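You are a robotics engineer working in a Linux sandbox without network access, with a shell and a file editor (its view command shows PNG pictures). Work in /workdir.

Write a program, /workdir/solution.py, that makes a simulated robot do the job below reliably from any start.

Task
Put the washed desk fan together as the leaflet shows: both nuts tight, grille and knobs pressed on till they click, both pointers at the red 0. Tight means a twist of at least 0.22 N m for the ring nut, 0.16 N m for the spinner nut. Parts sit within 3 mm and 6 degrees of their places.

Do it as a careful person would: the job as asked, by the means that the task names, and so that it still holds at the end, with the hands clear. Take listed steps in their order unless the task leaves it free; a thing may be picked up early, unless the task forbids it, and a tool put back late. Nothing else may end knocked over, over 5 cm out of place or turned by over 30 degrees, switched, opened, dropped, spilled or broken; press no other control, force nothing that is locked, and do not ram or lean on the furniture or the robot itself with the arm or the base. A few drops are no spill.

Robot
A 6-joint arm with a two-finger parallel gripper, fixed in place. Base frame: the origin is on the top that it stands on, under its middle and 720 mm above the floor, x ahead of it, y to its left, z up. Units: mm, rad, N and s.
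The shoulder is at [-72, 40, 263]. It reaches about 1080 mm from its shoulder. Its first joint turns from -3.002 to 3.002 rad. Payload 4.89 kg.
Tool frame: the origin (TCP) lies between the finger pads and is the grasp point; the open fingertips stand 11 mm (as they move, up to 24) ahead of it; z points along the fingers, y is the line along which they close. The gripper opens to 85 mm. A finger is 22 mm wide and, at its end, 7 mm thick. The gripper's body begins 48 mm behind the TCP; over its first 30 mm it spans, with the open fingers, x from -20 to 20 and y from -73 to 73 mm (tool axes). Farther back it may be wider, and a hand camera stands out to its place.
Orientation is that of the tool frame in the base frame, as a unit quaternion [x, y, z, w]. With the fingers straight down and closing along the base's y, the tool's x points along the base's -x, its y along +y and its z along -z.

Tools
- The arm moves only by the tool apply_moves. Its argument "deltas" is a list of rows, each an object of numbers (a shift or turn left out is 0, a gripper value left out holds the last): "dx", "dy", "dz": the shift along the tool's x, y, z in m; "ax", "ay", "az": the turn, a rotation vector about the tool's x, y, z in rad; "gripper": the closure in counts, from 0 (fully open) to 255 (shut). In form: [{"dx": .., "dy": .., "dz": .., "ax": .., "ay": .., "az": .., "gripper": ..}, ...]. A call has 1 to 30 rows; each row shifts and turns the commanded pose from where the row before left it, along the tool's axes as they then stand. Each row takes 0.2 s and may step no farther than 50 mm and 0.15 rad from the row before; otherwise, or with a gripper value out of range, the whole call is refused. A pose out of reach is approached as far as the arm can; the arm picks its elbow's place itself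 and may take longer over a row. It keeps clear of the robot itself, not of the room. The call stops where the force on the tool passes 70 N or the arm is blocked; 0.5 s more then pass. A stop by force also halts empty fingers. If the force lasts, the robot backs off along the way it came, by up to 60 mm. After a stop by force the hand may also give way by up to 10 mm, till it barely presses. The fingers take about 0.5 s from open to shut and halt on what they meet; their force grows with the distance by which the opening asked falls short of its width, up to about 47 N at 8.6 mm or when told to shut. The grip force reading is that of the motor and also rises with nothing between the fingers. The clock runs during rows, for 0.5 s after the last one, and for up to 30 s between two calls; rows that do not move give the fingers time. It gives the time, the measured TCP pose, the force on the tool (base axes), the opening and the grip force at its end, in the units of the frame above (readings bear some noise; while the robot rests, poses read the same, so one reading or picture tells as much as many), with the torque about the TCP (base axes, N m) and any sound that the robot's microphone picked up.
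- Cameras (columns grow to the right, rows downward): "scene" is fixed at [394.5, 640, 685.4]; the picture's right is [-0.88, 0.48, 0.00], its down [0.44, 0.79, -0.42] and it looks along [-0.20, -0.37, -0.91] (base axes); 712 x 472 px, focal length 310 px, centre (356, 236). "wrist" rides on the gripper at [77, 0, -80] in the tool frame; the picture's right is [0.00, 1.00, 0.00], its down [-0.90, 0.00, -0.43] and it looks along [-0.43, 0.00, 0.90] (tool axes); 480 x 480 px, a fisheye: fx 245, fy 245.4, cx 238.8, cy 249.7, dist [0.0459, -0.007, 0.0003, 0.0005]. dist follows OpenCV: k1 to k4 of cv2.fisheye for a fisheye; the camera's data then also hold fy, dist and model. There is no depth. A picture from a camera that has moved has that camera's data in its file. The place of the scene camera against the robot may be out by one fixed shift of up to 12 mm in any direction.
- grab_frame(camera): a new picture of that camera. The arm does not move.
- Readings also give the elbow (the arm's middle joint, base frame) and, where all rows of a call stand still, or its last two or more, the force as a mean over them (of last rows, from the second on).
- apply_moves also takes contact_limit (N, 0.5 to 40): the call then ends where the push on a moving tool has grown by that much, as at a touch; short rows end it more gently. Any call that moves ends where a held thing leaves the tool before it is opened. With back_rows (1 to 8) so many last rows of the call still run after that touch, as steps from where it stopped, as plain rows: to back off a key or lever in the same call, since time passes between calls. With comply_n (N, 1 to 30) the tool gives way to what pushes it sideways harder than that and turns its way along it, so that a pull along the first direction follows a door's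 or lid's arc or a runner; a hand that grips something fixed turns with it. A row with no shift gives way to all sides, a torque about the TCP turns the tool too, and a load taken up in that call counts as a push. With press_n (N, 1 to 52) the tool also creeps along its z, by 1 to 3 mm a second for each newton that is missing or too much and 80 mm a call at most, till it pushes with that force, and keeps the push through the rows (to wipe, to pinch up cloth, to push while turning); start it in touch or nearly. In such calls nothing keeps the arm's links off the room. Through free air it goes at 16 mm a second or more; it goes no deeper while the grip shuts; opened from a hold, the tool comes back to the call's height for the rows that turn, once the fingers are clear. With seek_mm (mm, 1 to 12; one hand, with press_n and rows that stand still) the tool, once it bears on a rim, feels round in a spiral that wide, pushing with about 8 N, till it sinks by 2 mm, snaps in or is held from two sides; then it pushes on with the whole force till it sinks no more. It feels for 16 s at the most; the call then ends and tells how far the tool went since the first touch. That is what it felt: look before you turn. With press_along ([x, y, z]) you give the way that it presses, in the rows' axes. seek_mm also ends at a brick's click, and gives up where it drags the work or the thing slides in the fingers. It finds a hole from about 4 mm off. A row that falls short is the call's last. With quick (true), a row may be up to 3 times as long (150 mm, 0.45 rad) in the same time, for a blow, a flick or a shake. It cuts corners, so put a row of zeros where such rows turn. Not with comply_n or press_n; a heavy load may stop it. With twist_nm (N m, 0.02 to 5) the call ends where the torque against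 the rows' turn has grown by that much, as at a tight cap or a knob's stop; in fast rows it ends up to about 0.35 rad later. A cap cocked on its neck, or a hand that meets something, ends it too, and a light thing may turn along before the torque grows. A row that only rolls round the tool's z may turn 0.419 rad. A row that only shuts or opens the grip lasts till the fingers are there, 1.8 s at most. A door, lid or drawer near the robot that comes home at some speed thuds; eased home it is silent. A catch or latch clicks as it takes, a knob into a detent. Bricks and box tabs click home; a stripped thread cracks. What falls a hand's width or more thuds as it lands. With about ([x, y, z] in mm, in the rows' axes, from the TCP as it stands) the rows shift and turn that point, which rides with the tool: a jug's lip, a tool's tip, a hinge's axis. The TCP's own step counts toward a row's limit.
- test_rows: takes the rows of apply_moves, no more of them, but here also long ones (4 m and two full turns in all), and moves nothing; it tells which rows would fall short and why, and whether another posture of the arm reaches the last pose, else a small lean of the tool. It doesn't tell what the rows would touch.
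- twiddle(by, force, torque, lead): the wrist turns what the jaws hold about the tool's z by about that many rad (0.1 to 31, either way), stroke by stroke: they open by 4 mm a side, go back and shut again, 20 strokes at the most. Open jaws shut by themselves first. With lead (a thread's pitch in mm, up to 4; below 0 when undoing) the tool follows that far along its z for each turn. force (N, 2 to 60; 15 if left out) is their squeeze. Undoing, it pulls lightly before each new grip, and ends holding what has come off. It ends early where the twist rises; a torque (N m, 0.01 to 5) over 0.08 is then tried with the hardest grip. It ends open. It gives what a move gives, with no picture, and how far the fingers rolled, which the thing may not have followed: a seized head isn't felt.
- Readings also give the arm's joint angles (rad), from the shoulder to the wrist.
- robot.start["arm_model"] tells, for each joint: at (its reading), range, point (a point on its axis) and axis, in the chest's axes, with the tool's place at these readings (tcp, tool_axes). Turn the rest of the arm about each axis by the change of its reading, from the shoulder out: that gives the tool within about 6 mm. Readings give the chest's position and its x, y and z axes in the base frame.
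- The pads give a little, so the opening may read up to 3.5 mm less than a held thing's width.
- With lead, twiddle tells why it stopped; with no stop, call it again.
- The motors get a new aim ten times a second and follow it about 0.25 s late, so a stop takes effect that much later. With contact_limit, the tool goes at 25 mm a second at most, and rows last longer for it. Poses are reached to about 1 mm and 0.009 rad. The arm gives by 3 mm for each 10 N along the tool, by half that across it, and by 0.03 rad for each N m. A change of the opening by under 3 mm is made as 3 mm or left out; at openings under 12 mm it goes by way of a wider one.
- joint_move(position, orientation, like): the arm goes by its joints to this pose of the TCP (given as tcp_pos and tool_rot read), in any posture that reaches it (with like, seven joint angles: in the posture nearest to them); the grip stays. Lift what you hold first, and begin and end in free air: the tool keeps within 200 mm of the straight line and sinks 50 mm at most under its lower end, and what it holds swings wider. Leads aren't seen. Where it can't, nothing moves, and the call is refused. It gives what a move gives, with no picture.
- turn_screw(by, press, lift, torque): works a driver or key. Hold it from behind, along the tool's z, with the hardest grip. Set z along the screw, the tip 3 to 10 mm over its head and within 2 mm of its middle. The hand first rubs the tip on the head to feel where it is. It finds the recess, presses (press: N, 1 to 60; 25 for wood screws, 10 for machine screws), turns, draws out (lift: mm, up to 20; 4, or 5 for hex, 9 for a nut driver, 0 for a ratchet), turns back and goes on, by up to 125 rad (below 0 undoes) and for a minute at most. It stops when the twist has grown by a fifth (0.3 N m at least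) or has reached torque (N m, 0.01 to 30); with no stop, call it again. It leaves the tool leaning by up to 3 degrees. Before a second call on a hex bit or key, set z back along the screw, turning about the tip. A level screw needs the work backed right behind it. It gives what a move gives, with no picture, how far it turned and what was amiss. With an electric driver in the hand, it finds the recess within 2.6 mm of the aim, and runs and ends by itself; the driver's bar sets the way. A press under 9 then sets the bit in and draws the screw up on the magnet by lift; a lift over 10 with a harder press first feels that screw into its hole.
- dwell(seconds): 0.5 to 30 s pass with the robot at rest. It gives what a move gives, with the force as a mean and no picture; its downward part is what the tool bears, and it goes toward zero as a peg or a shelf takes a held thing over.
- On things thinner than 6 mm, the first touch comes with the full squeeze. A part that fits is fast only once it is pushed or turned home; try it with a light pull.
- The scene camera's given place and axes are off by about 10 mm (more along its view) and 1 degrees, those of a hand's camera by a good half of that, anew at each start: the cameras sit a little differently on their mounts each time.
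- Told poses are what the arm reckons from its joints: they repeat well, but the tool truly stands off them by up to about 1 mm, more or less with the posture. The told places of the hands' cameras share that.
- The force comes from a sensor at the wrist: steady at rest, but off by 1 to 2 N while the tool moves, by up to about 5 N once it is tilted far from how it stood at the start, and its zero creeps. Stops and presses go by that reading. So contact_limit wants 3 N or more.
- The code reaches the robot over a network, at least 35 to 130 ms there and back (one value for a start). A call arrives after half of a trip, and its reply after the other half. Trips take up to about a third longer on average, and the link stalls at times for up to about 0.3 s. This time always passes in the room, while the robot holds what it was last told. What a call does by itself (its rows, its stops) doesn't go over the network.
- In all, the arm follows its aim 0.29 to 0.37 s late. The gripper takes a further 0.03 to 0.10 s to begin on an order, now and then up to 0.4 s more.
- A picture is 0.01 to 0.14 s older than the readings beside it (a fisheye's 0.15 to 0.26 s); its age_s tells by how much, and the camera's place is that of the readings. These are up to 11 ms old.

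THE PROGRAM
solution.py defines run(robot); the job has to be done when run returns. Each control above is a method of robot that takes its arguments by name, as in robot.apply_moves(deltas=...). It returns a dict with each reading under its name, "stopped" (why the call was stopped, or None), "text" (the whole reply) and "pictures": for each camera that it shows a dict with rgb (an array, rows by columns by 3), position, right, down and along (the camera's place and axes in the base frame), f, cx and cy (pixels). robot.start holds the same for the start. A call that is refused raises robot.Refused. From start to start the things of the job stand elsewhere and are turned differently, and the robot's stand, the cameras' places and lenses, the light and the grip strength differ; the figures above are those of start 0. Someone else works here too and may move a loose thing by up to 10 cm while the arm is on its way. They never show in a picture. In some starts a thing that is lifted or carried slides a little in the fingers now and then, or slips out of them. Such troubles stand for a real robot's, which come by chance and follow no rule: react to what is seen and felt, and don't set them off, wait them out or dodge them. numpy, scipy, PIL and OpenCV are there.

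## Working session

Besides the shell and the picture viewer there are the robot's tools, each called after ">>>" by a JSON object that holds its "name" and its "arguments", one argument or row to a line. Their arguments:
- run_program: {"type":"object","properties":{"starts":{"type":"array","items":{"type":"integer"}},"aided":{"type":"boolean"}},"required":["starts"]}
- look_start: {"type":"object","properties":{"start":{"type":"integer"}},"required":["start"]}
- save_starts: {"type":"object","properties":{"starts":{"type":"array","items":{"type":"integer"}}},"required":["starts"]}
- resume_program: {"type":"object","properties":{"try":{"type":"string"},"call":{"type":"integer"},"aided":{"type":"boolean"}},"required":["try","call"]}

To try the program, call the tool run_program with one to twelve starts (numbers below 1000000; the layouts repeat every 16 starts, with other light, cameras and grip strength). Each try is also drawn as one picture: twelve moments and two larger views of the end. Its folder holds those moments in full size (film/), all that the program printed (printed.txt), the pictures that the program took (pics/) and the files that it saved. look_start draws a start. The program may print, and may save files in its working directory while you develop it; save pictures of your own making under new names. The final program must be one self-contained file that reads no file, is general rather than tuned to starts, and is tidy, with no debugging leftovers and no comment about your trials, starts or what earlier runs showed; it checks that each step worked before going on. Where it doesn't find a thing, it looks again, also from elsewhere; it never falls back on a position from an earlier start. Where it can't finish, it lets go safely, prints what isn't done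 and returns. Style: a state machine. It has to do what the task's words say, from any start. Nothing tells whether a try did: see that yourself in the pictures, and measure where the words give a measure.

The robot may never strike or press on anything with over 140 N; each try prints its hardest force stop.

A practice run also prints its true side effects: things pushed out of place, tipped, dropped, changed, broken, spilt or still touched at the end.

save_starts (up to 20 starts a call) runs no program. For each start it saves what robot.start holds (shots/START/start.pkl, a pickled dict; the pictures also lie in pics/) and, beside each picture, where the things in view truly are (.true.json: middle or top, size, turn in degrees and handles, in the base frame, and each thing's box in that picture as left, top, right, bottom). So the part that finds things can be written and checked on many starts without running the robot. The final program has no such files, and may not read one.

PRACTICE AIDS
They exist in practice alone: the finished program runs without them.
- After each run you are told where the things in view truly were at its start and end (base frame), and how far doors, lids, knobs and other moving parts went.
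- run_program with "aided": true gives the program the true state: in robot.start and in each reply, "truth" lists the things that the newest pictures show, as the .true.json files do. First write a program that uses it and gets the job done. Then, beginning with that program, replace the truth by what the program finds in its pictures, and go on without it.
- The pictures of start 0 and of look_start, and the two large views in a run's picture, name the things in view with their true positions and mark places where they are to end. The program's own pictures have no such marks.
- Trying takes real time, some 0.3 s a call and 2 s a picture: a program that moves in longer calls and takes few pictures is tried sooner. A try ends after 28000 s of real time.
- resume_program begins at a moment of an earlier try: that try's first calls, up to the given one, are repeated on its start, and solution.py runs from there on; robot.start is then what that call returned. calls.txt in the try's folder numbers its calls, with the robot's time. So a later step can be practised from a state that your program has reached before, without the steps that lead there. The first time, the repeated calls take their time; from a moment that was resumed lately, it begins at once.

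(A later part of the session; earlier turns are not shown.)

View /workdir/pics/m0.png

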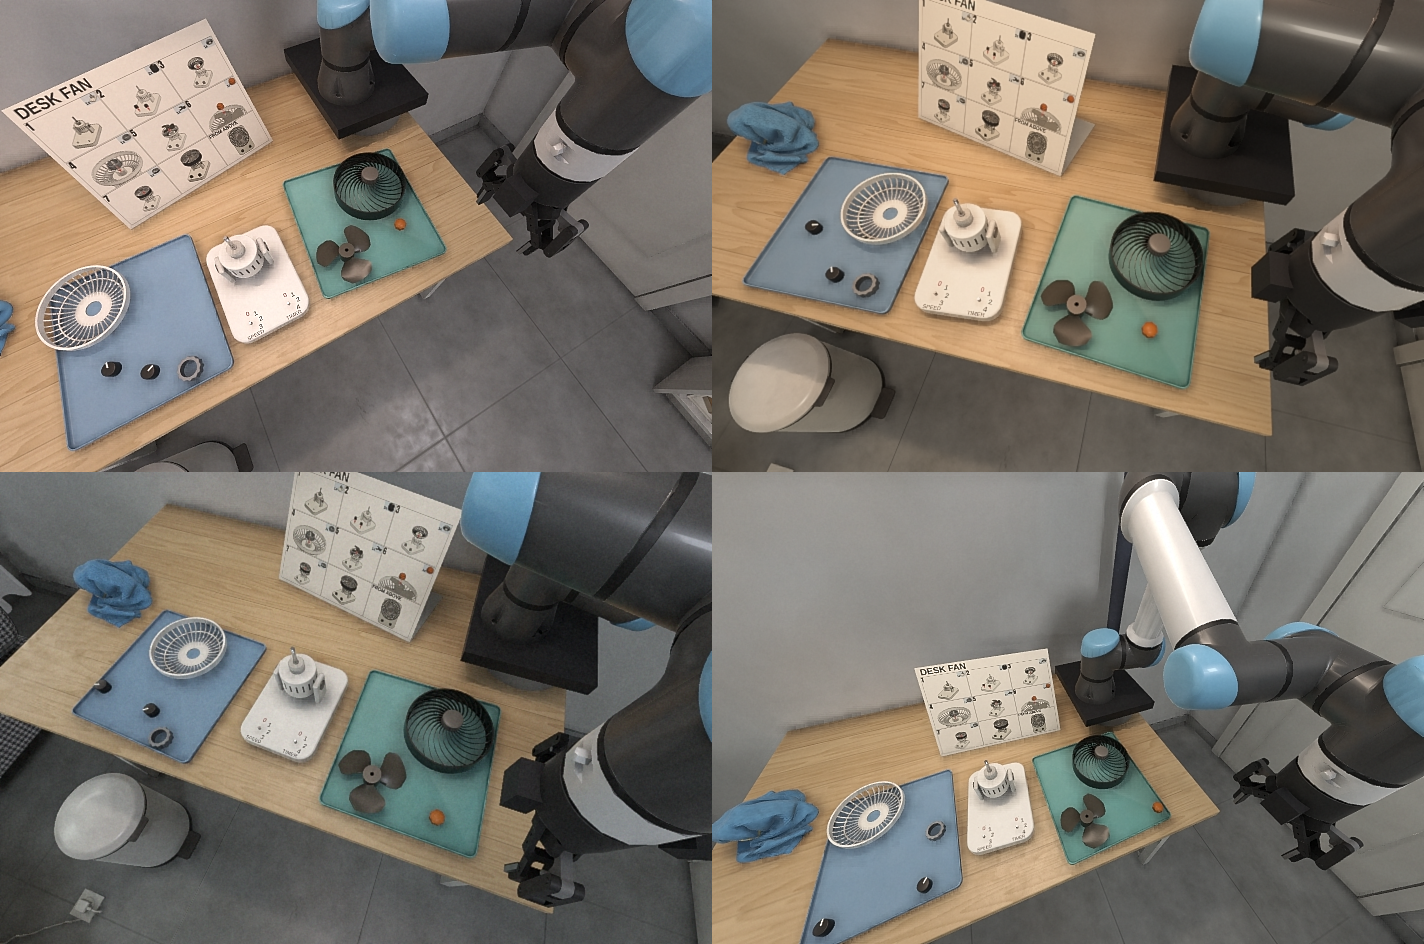

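View /workdir/pics/m2.png

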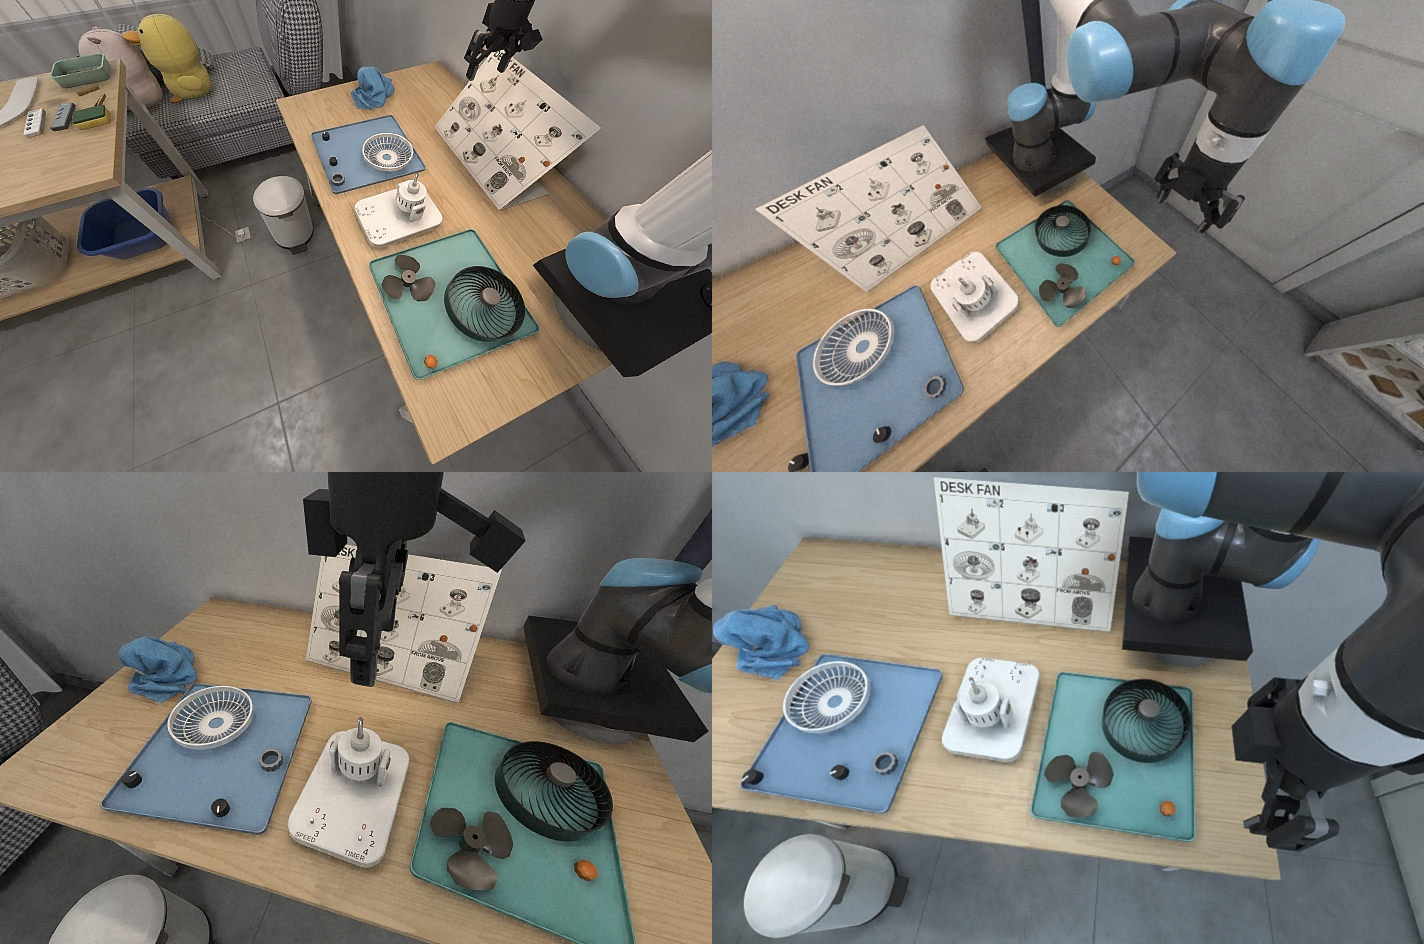

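View /workdir/pics/m3.png

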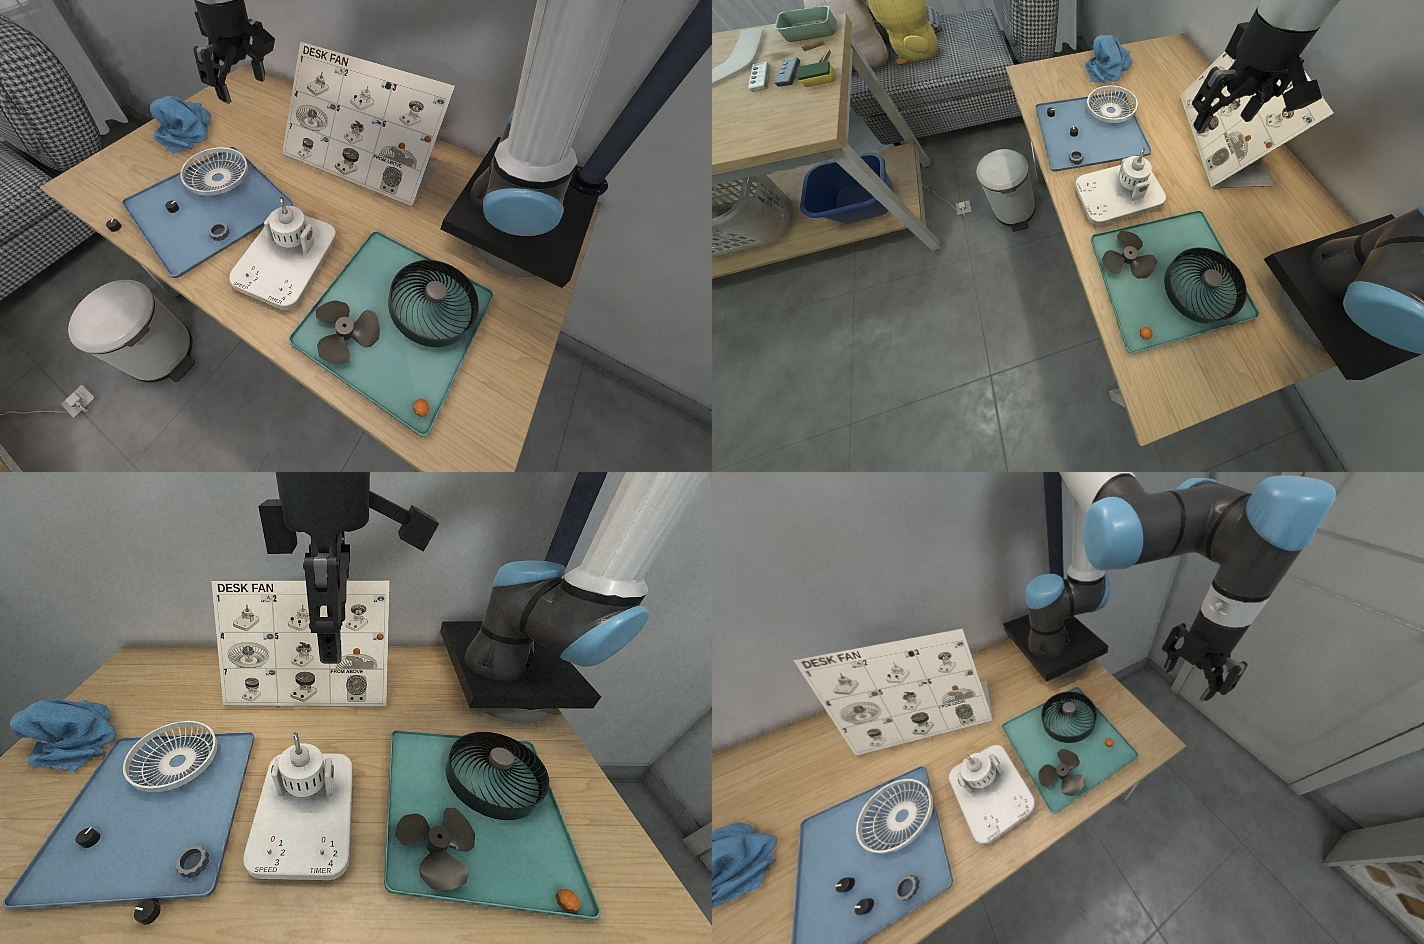

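```bash
cd /workdir; cat > lib.py <<'EOF'
import numpy as np, cv2, pickle, json
from scipy.spatial.transform import Rotation as Rot
CAM_IN_TOOL=np.array([76.3,0,-79.6])
CAM_AXES=np.array([[0,1,0],[-0.9026,0,-0.4305],[-0.4305,0,0.9026]]).T
def down(yaw):
    return Rot.from_euler('z',yaw).as_matrix()@np.diag([-1.,1,-1])
class Arm:
    def __init__(s,robot):
        s.r=robot; s.last=robot.start
        s.p=np.array(s.last['tcp_pos'],float); s.R=Rot.from_quat(s.last['tool_rot']).as_matrix()
        s.shots=[]
    def sync(s):
        s.p=np.array(s.last['tcp_pos'],float); s.R=Rot.from_quat(s.last['tool_rot']).as_matrix()
    def go(s,p,R=None,step=45,astep=0.14,grip=None,**kw):
        p=np.array(p,float); R=s.R if R is None else R
        rv=Rot.from_matrix(s.R.T@R).as_rotvec(); d=p-s.p
        n=max(1,int(np.ceil(max(np.linalg.norm(d)/step,np.linalg.norm(rv)/astep))))
        rows=[];Rc=s.R.copy()
        for i in range(n):
            t=Rc.T@d/n/1000; a=rv/n
            row=dict(dx=t[0],dy=t[1],dz=t[2],ax=a[0],ay=a[1],az=a[2])
            row={k:float(v) for k,v in row.items()}
            if grip is not None: row['gripper']=grip
            rows.append(row); Rc=Rc@Rot.from_rotvec(a).as_matrix()
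        for i in range(0,n,30):
            s.last=s.r.apply_moves(deltas=rows[i:i+30],**kw)
            if s.last['stopped']: break
        s.p,s.R=p,R
        e=np.array(s.last['tcp_pos'])-p
        print('go',p.round(1),'err',e.round(2),Rot.from_matrix(Rot.from_quat(s.last['tool_rot']).as_matrix()@R.T).as_rotvec().round(4),'F',s.last['contact_force'],s.last['stopped'],'t',s.last['time_s'])
        s.sync()
        return s.last
    def view(s,campos,along,right,name):
        along=np.array(along,float);along/=np.linalg.norm(along)
        right=np.array(right,float);right-=along*(right@along);right/=np.linalg.norm(right)
        C=np.array([right,np.cross(along,right),along]).T
        R=Rot.from_matrix(C@CAM_AXES.T).as_matrix()
        s.go(np.array(campos)-R@CAM_IN_TOOL,R)
        return s.snap(name)
    def snap(s,name,cam='wrist'):
        r=s.r.grab_frame(camera=cam)
        pickle.dump(dict(r,last={k:v for k,v in s.last.items() if k!='pictures'}),open(name+'.pkl','wb'))
        return r
EOF
cat > exp1.py <<'EOF'
def run(robot):
    a=Arm(robot)
    print(robot.start['truth'])
    a.go([470,250,350],down(0))
    print(a.last['text'], a.last.keys(), a.last.get('pictures',{}).keys())
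    a.go([470,250,350],down(np.pi/2))
    L=[t for t in robot.start['truth'] if 'leaflet' in t['name']][0]
    c=np.array(L['centre']); 
    n=np.array([0,0.9,0.43]); up=np.array([0,-0.43,0.9])
    c=c+np.array([0,35,0])
    a.go([470,250,350],down(np.pi/2))
    r=a.view(c+n*290+up*40,-n-up*0.15,[-1,0,0],'L_all')
    print(r.keys(), r['text'])
    for j,u in enumerate([85,0,-75]):
        for i,x in enumerate([135,0,-135]):
            a.view(c+n*150+up*(u+25)+[x,0,0],-n-up*0.3,[-1,0,0],f'L_{j}{i}')
    a.go(a.p+[0,0,200])
EOF
cat lib.py exp1.py > solution.py
```

```text
(no output)
```

>>> {"name": "run_program", "arguments": {
  "starts": [8],
  "aided": true
}}

```text
start 8: the program ran to its end; ended at 27 s after 24 calls; force stops 1, the hardest at 96 N; side effects: none; picture: runs/002_start8/film.png
truly, at the start (base frame, mm): desk fan base middle [452.0, 349.0, 89.0], turned 179.0 degrees; rear guard middle [692.0, 269.0, 22.0], turned 54.0 degrees; three-winged rotor middle [249.0, 423.0, 20.0], turned -163.0 degrees; pointer knob middle [871.0, 436.0, 14.0], turned -80.0 degrees; pointer knob middle [739.0, 454.0, 14.0], turned 168.0 degrees; ring nut middle [656.0, 468.0, 12.0], turned 140.0 degrees; spinner nut middle [55.0, 463.0, 13.0], turned -65.0 degrees; front grille middle [124.0, 276.0, 40.0], turned 177.0 degrees; desk fan leaflet middle [556.0, -58.0, 133.0], turned 178.0 degrees; blue parts tray middle [751.0, 326.0, 7.0], turned 177.0 degrees
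truly, at the end (base frame, mm): desk fan base middle [410.0, 353.0, 89.0], turned 165.0 degrees; rear guard middle [701.0, 278.0, 22.0], turned 27.0 degrees; three-winged rotor middle [238.0, 426.0, 20.0], turned -163.0 degrees; pointer knob middle [871.0, 436.0, 14.0], turned -80.0 degrees; pointer knob middle [739.0, 454.0, 14.0], turned 168.0 degrees; ring nut middle [656.0, 468.0, 12.0], turned 140.0 degrees; spinner nut middle [43.0, 468.0, 13.0], turned -66.0 degrees; front grille middle [112.0, 280.0, 40.0], turned 176.0 degrees; desk fan leaflet middle [556.0, -58.0, 133.0], turned 178.0 degrees; blue parts tray middle [751.0, 326.0, 7.0], turned 177.0 degrees
.0], 'yaw': 178.0, 'tilt': 0, 'foot_top_z': [0.0, 265.0]}, {'name': 'blue parts tray', 'centre': [751.0, 326.0, 7.0], 'size': [310.0, 335.0, 13.0], 'yaw': 177.0, 'tilt': 0, 'foot_top_z': [0.0, 13.0]}]
go [470. 250. 350.] err [0.  0.5 0.1] [-0.002  0.     0.   ] F [-0.8, -0.8, -0.7] None t 1.9
time_s: 1.9
tcp_pos: [470.0, 250.5, 350.1]
tool_rot: [0.0, 1.0, -0.001, 0.0]
contact_force: [-0.8, -0.8, -0.7]
moment: [0.13, -0.12, 0.0]
width: 85.2
grasp_force: 0.1
joint angles: [0.267, -0.044, 0.0, 1.861, 1.817, 1.573, 0.267]
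elbow: [39.9, 2.0, 687.9]
joints allow a turn about the tool's z of: [2.793, -3.316]
chest position: [0.1, 0.1, 263.1]
chest axes: [[1.0, 0.0001, 0.0], [-0.0001, 1.0, 0.0], [0.0, 0.0, 1.0]] dict_keys(['stopped', 'text', 'time_s', 'tcp_pos', 'tool_rot', 'contact_force', 'moment', 'width', 'grasp_force', 'joint angles', 'elbow', "joints allow a turn about the tool's z of", 'chest position', 'chest axes', 'truth', 'pictures']) dict_keys([])
go [470. 250. 350.] err [0.  0.5 0.1] [-0.0014  0.0014  0.0028] F [-1.5, -0.5, -0.7] None t 5.0
go [470. 250. 350.] err [-0.1 -0.6 -0.1] [0.0014 0.0014 0.0028] F [-1.0, 0.4, -1.1] None t 6.0
go [556.  153.5 206.4] err [-0.5  -0.26 -0.29] [ 0.0015 -0.0028 -0.0032] F [0.7, 1.8, -2.3] None t 8.9
dict_keys(['stopped', 'text', 'taken', 'truth', 'pictures']) taken
go [691.   10.4 200.5] err [ 0.   -1.35  0.69] [ 0.005  -0.0002 -0.0122] F [-0.1, 2.4, -3.0] None t 10.8
go [556.   10.4 200.5] err [-0.4  -0.05  0.09] [-0.0021 -0.0029  0.0127] F [0.6, 2.2, -3.1] None t 12.5
go [421.   10.4 200.5] err [0.1  0.65 0.39] [-0.0021 -0.0017  0.0048] F [-0.3, 2.3, -2.4] None t 14.0
go [691.  47. 124.] err [-0.3  -1.8  -2.01] [-0.0041  0.0043 -0.0085] F [-0.3, 1.8, -2.9] None t 16.5
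go [556.  47. 124.] err [ 0.1  -0.9   0.49] [ 0.003  -0.0029  0.0056] F [-0.2, 1.4, -2.8] None t 18.0
go [421.  47. 124.] err [1.9  0.6  1.69] [ 0.0069 -0.0073 -0.0051] F [-0.3, 1.7, -2.3] None t 19.7
go [691.   79.2  56.5] err [-2.3  -0.55 -4.01] [ 0.005   0.0105 -0.0025] F [-0.3, 2.2, -1.2] None t 22.0
go [556.   79.2  56.5] err [-0.4  -0.05 -0.71] [-0.0112 -0.0006  0.004 ] F [0.2, 2.2, -2.5] None t 23.5
go [421.   79.2  56.5] err [57.7   0.55  0.39] [-0.0041 -0.0082  0.0079] F [-0.3, 1.8, -3.9] stopped in row 3: the force on the tool passed its limit at 96 N (the readings are from after the stop); the commanded pose is now the measured one t 25.0
go [478.7  79.8 256.9] err [-0.3 -0.5  0.3] [ 0.0051  0.0034 -0.0025] F [-0.5, 1.8, -2.9] None t 26.9
```

```bash
cd /workdir; ls runs/002_start8 runs/002_start8/pics; cat > util.py <<'EOF'
import numpy as np, cv2, pickle
from PIL import Image
def load(fn,cam='wrist'):
    d=pickle.load(open(fn,'rb')); return d['pictures'][cam],d
def proj(pic,P):
    P=np.asarray(P,float)-pic['position']
    x=P@pic['right'];y=P@pic['down'];z=P@pic['along']
    if 'dist' in pic:
        r=np.hypot(x,y);t=np.arctan2(r,z);k=pic['dist'];t2=t*t
        s=t*(1+t2*(k[0]+t2*(k[1]+t2*(k[2]+t2*k[3]))))/np.maximum(r,1e-9)
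        return np.stack([pic['cx']+pic['f']*x*s,pic['cy']+pic['fy']*y*s],-1)
    return np.stack([pic['cx']+pic['f']*x/z,pic['cy']+pic['f']*y/z],-1)
def plane(pic,c,u,v,w,h,res,interp=cv2.INTER_CUBIC):
    X,Y=np.meshgrid(np.arange(-w/2,w/2,res),np.arange(-h/2,h/2,res))
    P=np.array(c)+X[...,None]*np.array(u)+Y[...,None]*np.array(v)
    q=proj(pic,P).astype(np.float32)
    return cv2.remap(pic['rgb'],q[...,0],q[...,1],interp)
def top(pic,c,w,res): return plane(pic,c,[1,0,0],[0,-1,0],w,w,res)
def save(im,fn): Image.fromarray(im).save(fn)
def grid(ims,n):
    ims=list(ims)
    while len(ims)%n: ims.append(np.zeros_like(ims[0]))
    return np.vstack([np.hstack(ims[i:i+n]) for i in range(0,len(ims),n)])
EOF
python3 -c "
from util import *
ims=[]
for n in ['all','00','01','02','10','11','12','20','21']:
    p,d=load(f'runs/002_start8/L_{n}.pkl'); ims.append(p['rgb'])
save(grid(ims,3),'pics/a.png')
"
```

```text
runs/002_start8:
L_00.pkl
L_01.pkl
L_02.pkl
L_10.pkl
L_11.pkl
L_12.pkl
L_20.pkl
L_21.pkl
L_22.pkl
L_all.pkl
calls.txt
film
film.png
pics
printed.txt
solution.py

runs/002_start8/pics:
000_scene.json
000_scene.png
000_wrist.json
000_wrist.png
006_wrist.json
006_wrist.png
009_wrist.json
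009_wrist.png
011_wrist.json
011_wrist.png
013_wrist.json
013_wrist.png
016_wrist.json
016_wrist.png
018_wrist.json
018_wrist.png
020_wrist.json
020_wrist.png
023_wrist.json
023_wrist.png
025_wrist.json
025_wrist.png
027_wrist.json
027_wrist.png
```

View /workdir/pics/a.png

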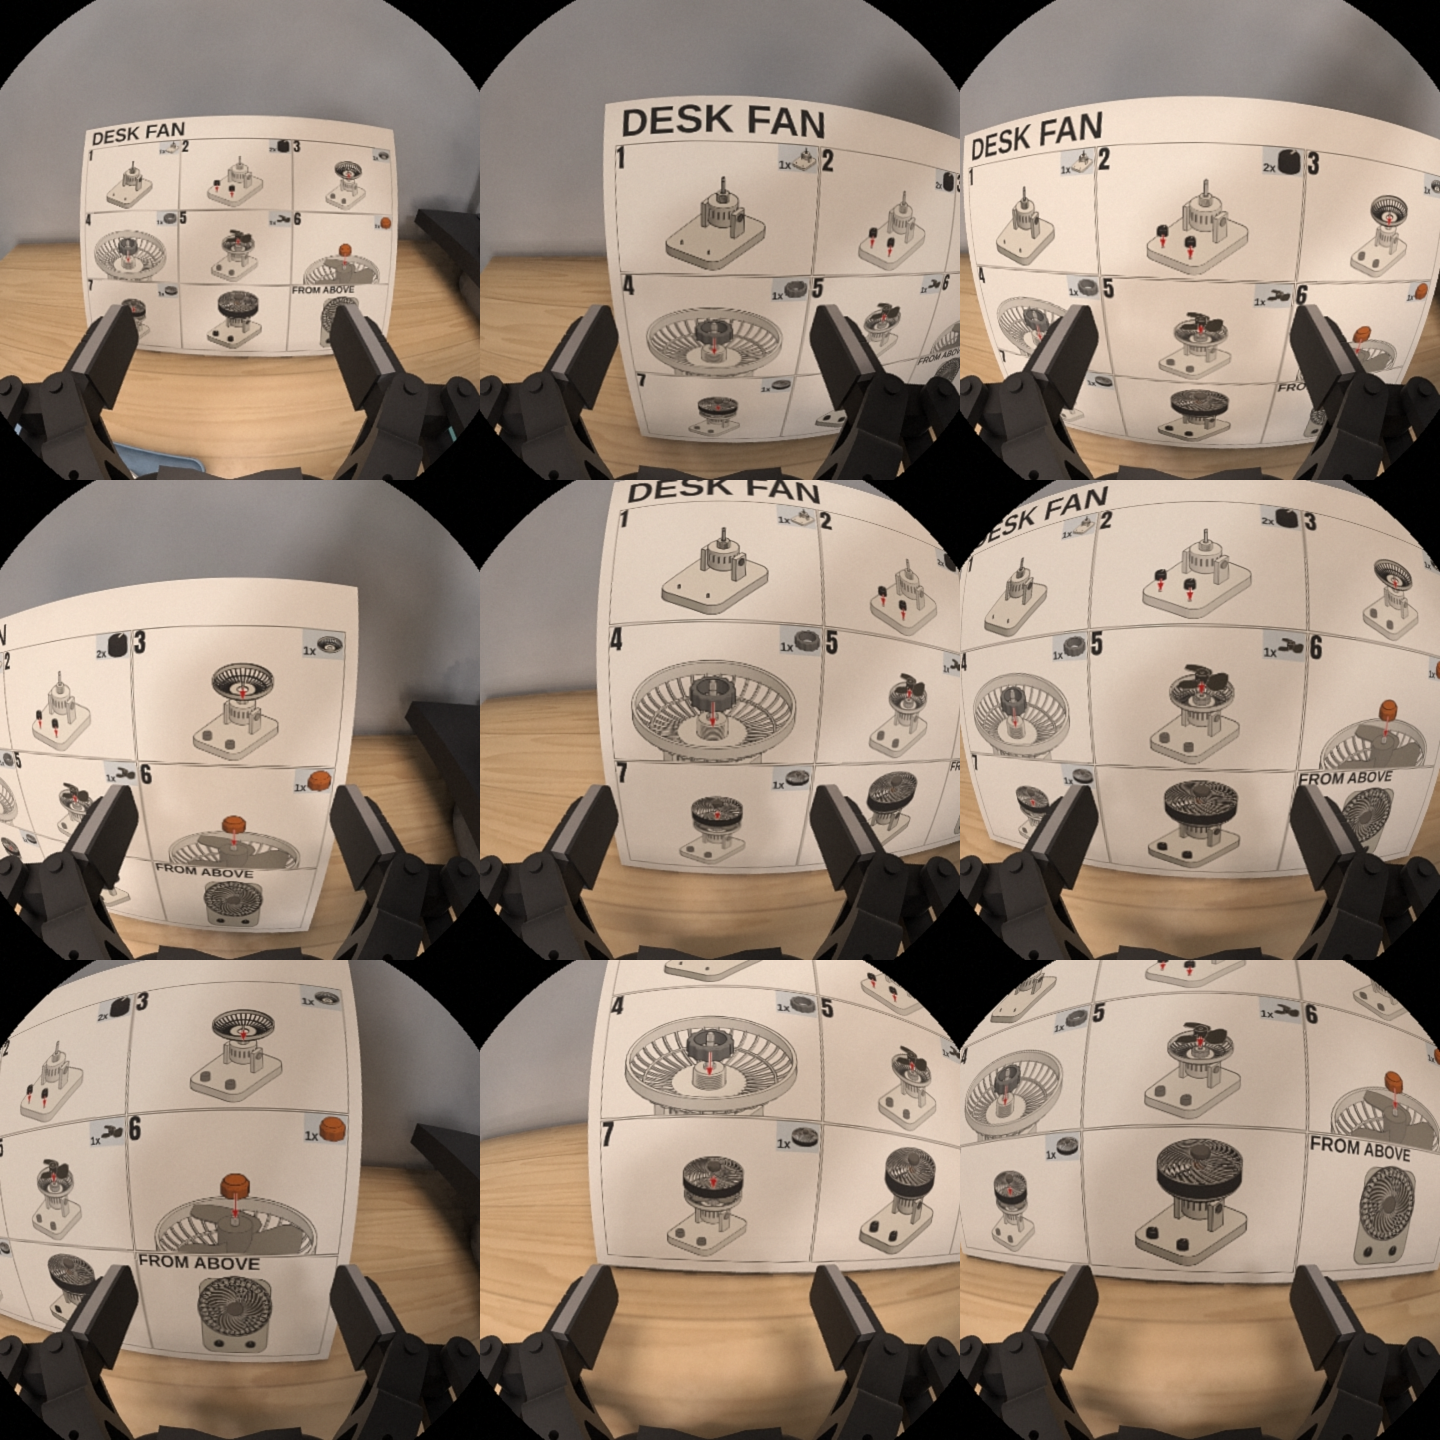

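```bash
cd /workdir; cat > exp2.py <<'EOF'
def run(robot):
    a=Arm(robot)
    T=robot.start['truth']
    def get(n): return [t for t in T if n in t['name']]
    def look(c,name,dist,yaw=0,tilt=0.0):
        # tilt: camera axis from vertical
        c=np.array(c,float)
        f=np.array([np.cos(yaw),np.sin(yaw),0]); r=np.array([-np.sin(yaw),np.cos(yaw),0])
        al=f*np.sin(tilt)+np.array([0,0,-np.cos(tilt)])
        a.view(c-al*dist,al,r,name)
    def over(c,yaw=0):
        a.go([a.p[0],a.p[1],300]); a.go([c[0],c[1],300],down(yaw))
    a.go([470,250,350],down(0))
    b=np.array(get('base')[0]['centre'])
    look([b[0],b[1],30],'base_top',350,np.pi/2)
    look([b[0],b[1]-35,178],'shaft_top',125,np.pi/2)
    look([b[0],b[1]-35,165],'shaft_a',130,np.pi/2,0.445)
    look([b[0],b[1]-35,165],'shaft_b',130,0,0.445)
    look([b[0],b[1]-35,165],'shaft_c',135,0,0.9)
    over([b[0],b[1]+85],-np.pi/2)
    look([b[0],b[1]-35,165],'shaft_d',135,-np.pi/2,0.9)
    look([b[0],b[1]+85,35],'panel',200,-np.pi/2,0.445)
    look([b[0]+40,b[1]+85,35],'stem0',120,-np.pi/2,0.445)
    look([b[0]-40,b[1]+85,35],'stem1',120,-np.pi/2,0.445)
    look([b[0]-40,b[1]+85,35],'stem1b',120,-np.pi/2,0.9)
    look([b[0]+40,b[1]+85,35],'stem0b',120,-np.pi/2,0.9)
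    for n,d in [('knob',120),('ring',120),('guard',180),('rotor',150),('spinner',120),('grille',190)]:
        c=get(n)[-1]['centre']
        over(c)
        look(c,n+'_a',d,0,0)
        look(c,n+'_b',d,0,0.445)
        over(c,-np.pi/2)
        look(c,n+'_c',d,-np.pi/2,0.9)
    a.go(a.p+[0,0,200])
EOF
cat lib.py exp2.py > solution.py
```

```text
(no output)
```

>>> {"name": "run_program", "arguments": {
  "starts": [8],
  "aided": true
}}

```text
start 8: the program ran to its end; ended at 119 s after 86 calls; force stops 0; side effects: none; picture: runs/003_start8/film.png
truly, at the start (base frame, mm): desk fan base middle [452.0, 349.0, 89.0], turned 179.0 degrees; rear guard middle [692.0, 269.0, 22.0], turned 54.0 degrees; three-winged rotor middle [249.0, 423.0, 20.0], turned -163.0 degrees; pointer knob middle [871.0, 436.0, 14.0], turned -80.0 degrees; pointer knob middle [739.0, 454.0, 14.0], turned 168.0 degrees; ring nut middle [656.0, 468.0, 12.0], turned 140.0 degrees; spinner nut middle [55.0, 463.0, 13.0], turned -65.0 degrees; front grille middle [124.0, 276.0, 40.0], turned 177.0 degrees; desk fan leaflet middle [556.0, -58.0, 133.0], turned 178.0 degrees; blue parts tray middle [751.0, 326.0, 7.0], turned 177.0 degrees
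truly, at the end (base frame, mm): desk fan base middle [452.0, 349.0, 89.0], turned 179.0 degrees; rear guard middle [692.0, 269.0, 22.0], turned 54.0 degrees; three-winged rotor middle [249.0, 423.0, 20.0], turned -163.0 degrees; pointer knob middle [871.0, 436.0, 14.0], turned -80.0 degrees; pointer knob middle [739.0, 454.0, 14.0], turned 168.0 degrees; ring nut middle [691.0, 411.0, 12.0], turned 142.0 degrees; spinner nut middle [55.0, 463.0, 13.0], turned -65.0 degrees; front grille middle [124.0, 276.0, 40.0], turned 177.0 degrees; teal parts tray middle [177.0, 338.0, 7.0], turned 177.0 degrees
-0.1  0.4] [-0.     0.002  0.   ] F [-1.3, 0.5, -0.8] None t 69.3
go [692. 269. 300.] err [ 0.3 -0.5 -0.1] [ 0.      0.     -0.0028] F [-1.4, 0.0, 0.0] None t 72.4
go [692.  306.5  95.9] err [0.1  0.42 0.29] [ 0.0014 -0.0006 -0.0028] F [-1.7, 1.1, -1.3] None t 74.2
go [692.1 306.9 300. ] err [-0.2 -0.4  0. ] [ 0.0028 -0.0028  0.0006] F [-1.1, 1.2, -2.0] None t 76.1
go [249. 423. 300.] err [-0.2  0.6  1.9] [-0.006  0.     0.002] F [-0.5, 0.0, -0.3] None t 79.2
go [283.6 423.   65.3] err [-0.4   0.5  -1.21] [-0.0004  0.009  -0.002 ] F [-2.0, 1.4, -0.9] None t 81.2
go [260.7 423.   75.8] err [-0.13 -0.3   0.81] [ 0.006 -0.006 -0.002] F [-1.3, -0.2, 0.1] None t 82.9
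go [260.6 422.7 300. ] err [0.5 1.  0.4] [-0.    -0.002 -0.   ] F [-0.5, 0.1, -1.0] None t 84.8
go [249. 423. 300.] err [ 0.3 -0.3 -0.5] [-0.      0.0028  0.0014] F [-0.9, 0.1, -0.3] None t 87.9
go [249.  437.   75.3] err [-0.5  -0.18  0.43] [-0.0028  0.0035 -0.0037] F [-1.0, 1.3, -0.6] None t 89.7
go [248.5 436.8 300. ] err [-0.7 -0.7  0.2] [ 0.0055 -0.0028  0.0006] F [-1.5, 1.3, -1.3] None t 91.6
go [ 55. 463. 300.] err [-0.4  0.  -1. ] [-0.004 -0.004  0.   ] F [-1.2, 0.5, -1.1] None t 94.8
go [ 89.6 463.   28.3] err [-1.1   0.2  -0.51] [0.0009 0.0066 0.0039] F [-2.8, 0.1, -1.6] None t 96.9
go [ 79.6 463.   41.7] err [ 0.26 -0.3   0.49] [ 0.    -0.004  0.002] F [-0.4, -0.1, -0.7] None t 98.7
go [ 79.9 462.7 300. ] err [-0.1 -0.1  0.1] [-0.002 -0.002 -0.   ] F [-1.3, 0.2, -0.7] None t 100.8
go [ 55. 463. 300.] err [ 0.8  0.6 -0.1] [-0.0014  0.0042 -0.0028] F [-0.3, -0.3, -0.7] None t 103.9
go [ 55.  453.5  49.6] err [ 0.2   0.12 -0.02] [ 0.0031  0.0004 -0.0044] F [-0.7, 2.1, -0.9] None t 106.0
go [ 55.2 453.6 300. ] err [-1.   0.5 -0.1] [ 0.0014  0.0014 -0.0003] F [-0.6, 1.4, -1.8] None t 108.1
go [124. 276. 300.] err [-23.5  63.8   0.1] [-0.1277 -0.1277 -0.5372] F [-0.6, 0.6, -0.4] None t 110.4
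go [158.6 276.  125.3] err [-58.3   63.9  174.79] [-0.2487 -0.5611 -0.5037] F [-0.9, 0.3, -0.6] None t 111.4
go [118.5 276.  131.9] err [-18.21  63.9  168.21] [-0.1297 -0.1277 -0.5391] F [-0.7, -0.1, -0.6] None t 112.8
go [100.3 339.9 300. ] err [0.  0.  0.1] [0. 0. 0.] F [-0.4, 0.3, -0.2] None t 113.8
go [124. 276. 300.] err [-23.7  63.9   0.1] [-0.188   0.0015  1.0273] F [-0.7, 0.3, -0.3] None t 114.8
go [124.  321.3 120.1] err [0.2  0.28 0.37] [-0.     -0.0027 -0.0052] F [-1.7, 1.3, -0.6] None t 117.2
go [124.2 321.6 320.5] err [-0.7 -1.   0.1] [ 0.0058 -0.0025  0.002 ] F [-0.3, 1.0, -1.6] None t 119.1
```

```bash
cd /workdir; python3 -c "
from util import *
ims=[]
for n in ['base_top','shaft_top','shaft_a','shaft_b','shaft_c','shaft_d','panel','stem0','stem1b']:
    p,d=load(f'runs/003_start8/{n}.pkl'); ims.append(p['rgb'])
save(grid(ims,3),'pics/a.png')
p,d=load(f'runs/003_start8/grille_a.pkl');print(d['last']['text'])
"
```

```text
time_s: 111.4
tcp_pos: [100.3, 339.9, 300.1]
tool_rot: [0.266, 0.96, -0.064, 0.063]
contact_force: [-0.9, 0.3, -0.6]
moment: [-0.06, -0.14, 0.0]
width: 85.2
grasp_force: 0.1
joint angles: [1.159, -0.281, 0.0, 2.169, 1.777, 1.714, 1.707]
elbow: [6.0, -105.2, 671.0]
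out of reach, approached as far as the arm can: row 1 (row 1: the arm would meet the robot's body; short by 33.0 mm and 0.14 rad)
joints allow a turn about the tool's z of: [1.222, -4.712]
chest position: [0.1, 0.1, 263.1]
chest axes: [[1.0, 0.0, 0.0], [0.0, 1.0, 0.0], [0.0, 0.0, 1.0]]
```

View /workdir/pics/a.png

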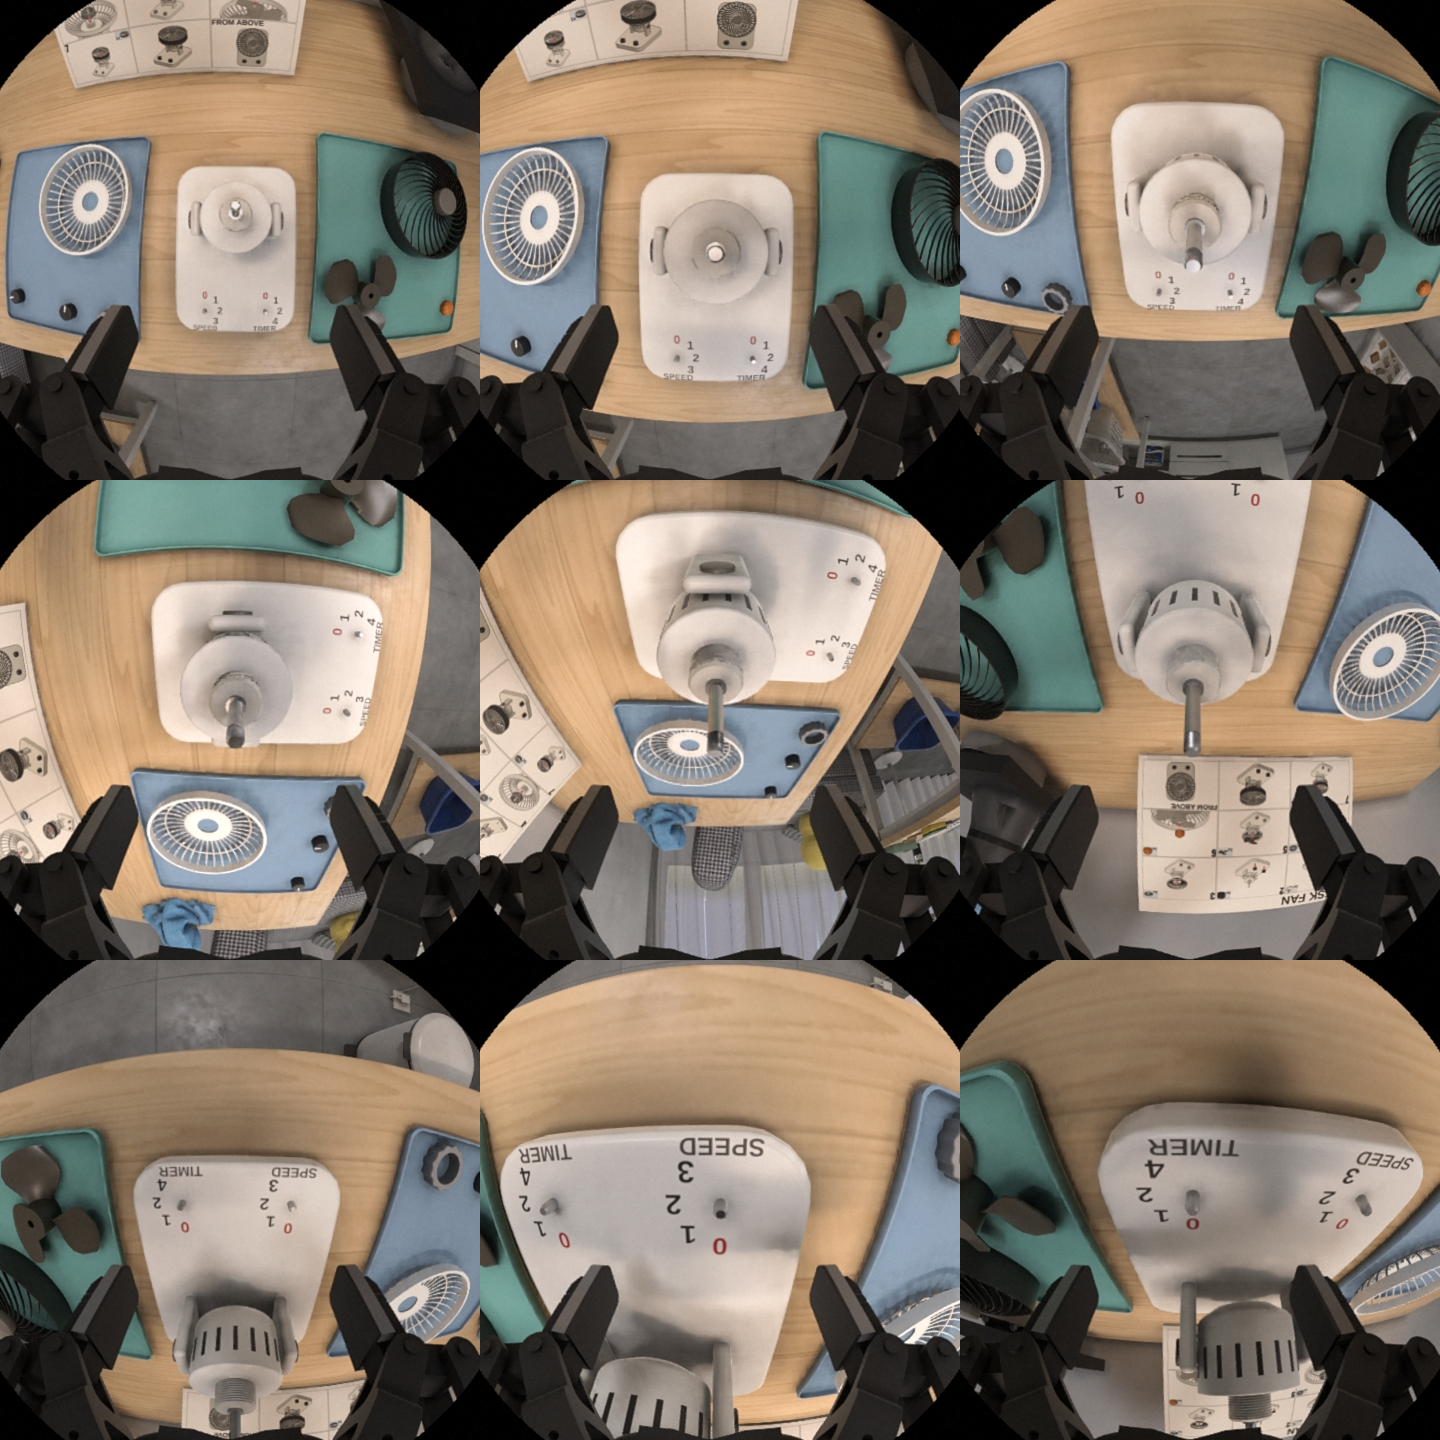

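```bash
cd /workdir; python3 -c "
from util import *
ims=[]
for n,c,w in [('stem0',(240,248),30),('stem1',(240,248),30),('stem0b',(240,245),30),('stem1b',(235,245),30),('shaft_top',(236,252),30),('shaft_a',(236,240),45),('shaft_c',(236,225),60),('shaft_d',(234,225),60)]:
    p,d=load(f'runs/003_start8/{n}.pkl'); ims.append(cv2.resize(p['rgb'][c[1]-w:c[1]+w,c[0]-w:c[0]+w],(360,360),interpolation=cv2.INTER_CUBIC))
save(grid(ims,4),'pics/a.png')
ims=[]
for s in 'abc':
  for n,w in [('knob',50),('ring',65),('spinner',50),('rotor',130),('guard',130)]:
    p,d=load(f'runs/003_start8/{n}_{s}.pkl'); c=(239,250);ims.append(cv2.resize(p['rgb'][c[1]-w:c[1]+w,c[0]-w:c[0]+w],(320,320),interpolation=cv2.INTER_CUBIC))
save(grid(ims,5),'pics/b.png')
p,d=load(f'runs/003_start8/grille_c.pkl');save(cv2.resize(p['rgb'][80:400,80:400],None,fx=2.5,fy=2.5,interpolation=cv2.INTER_CUBIC),'pics/c.png')
"
```

```text
(no output)
```

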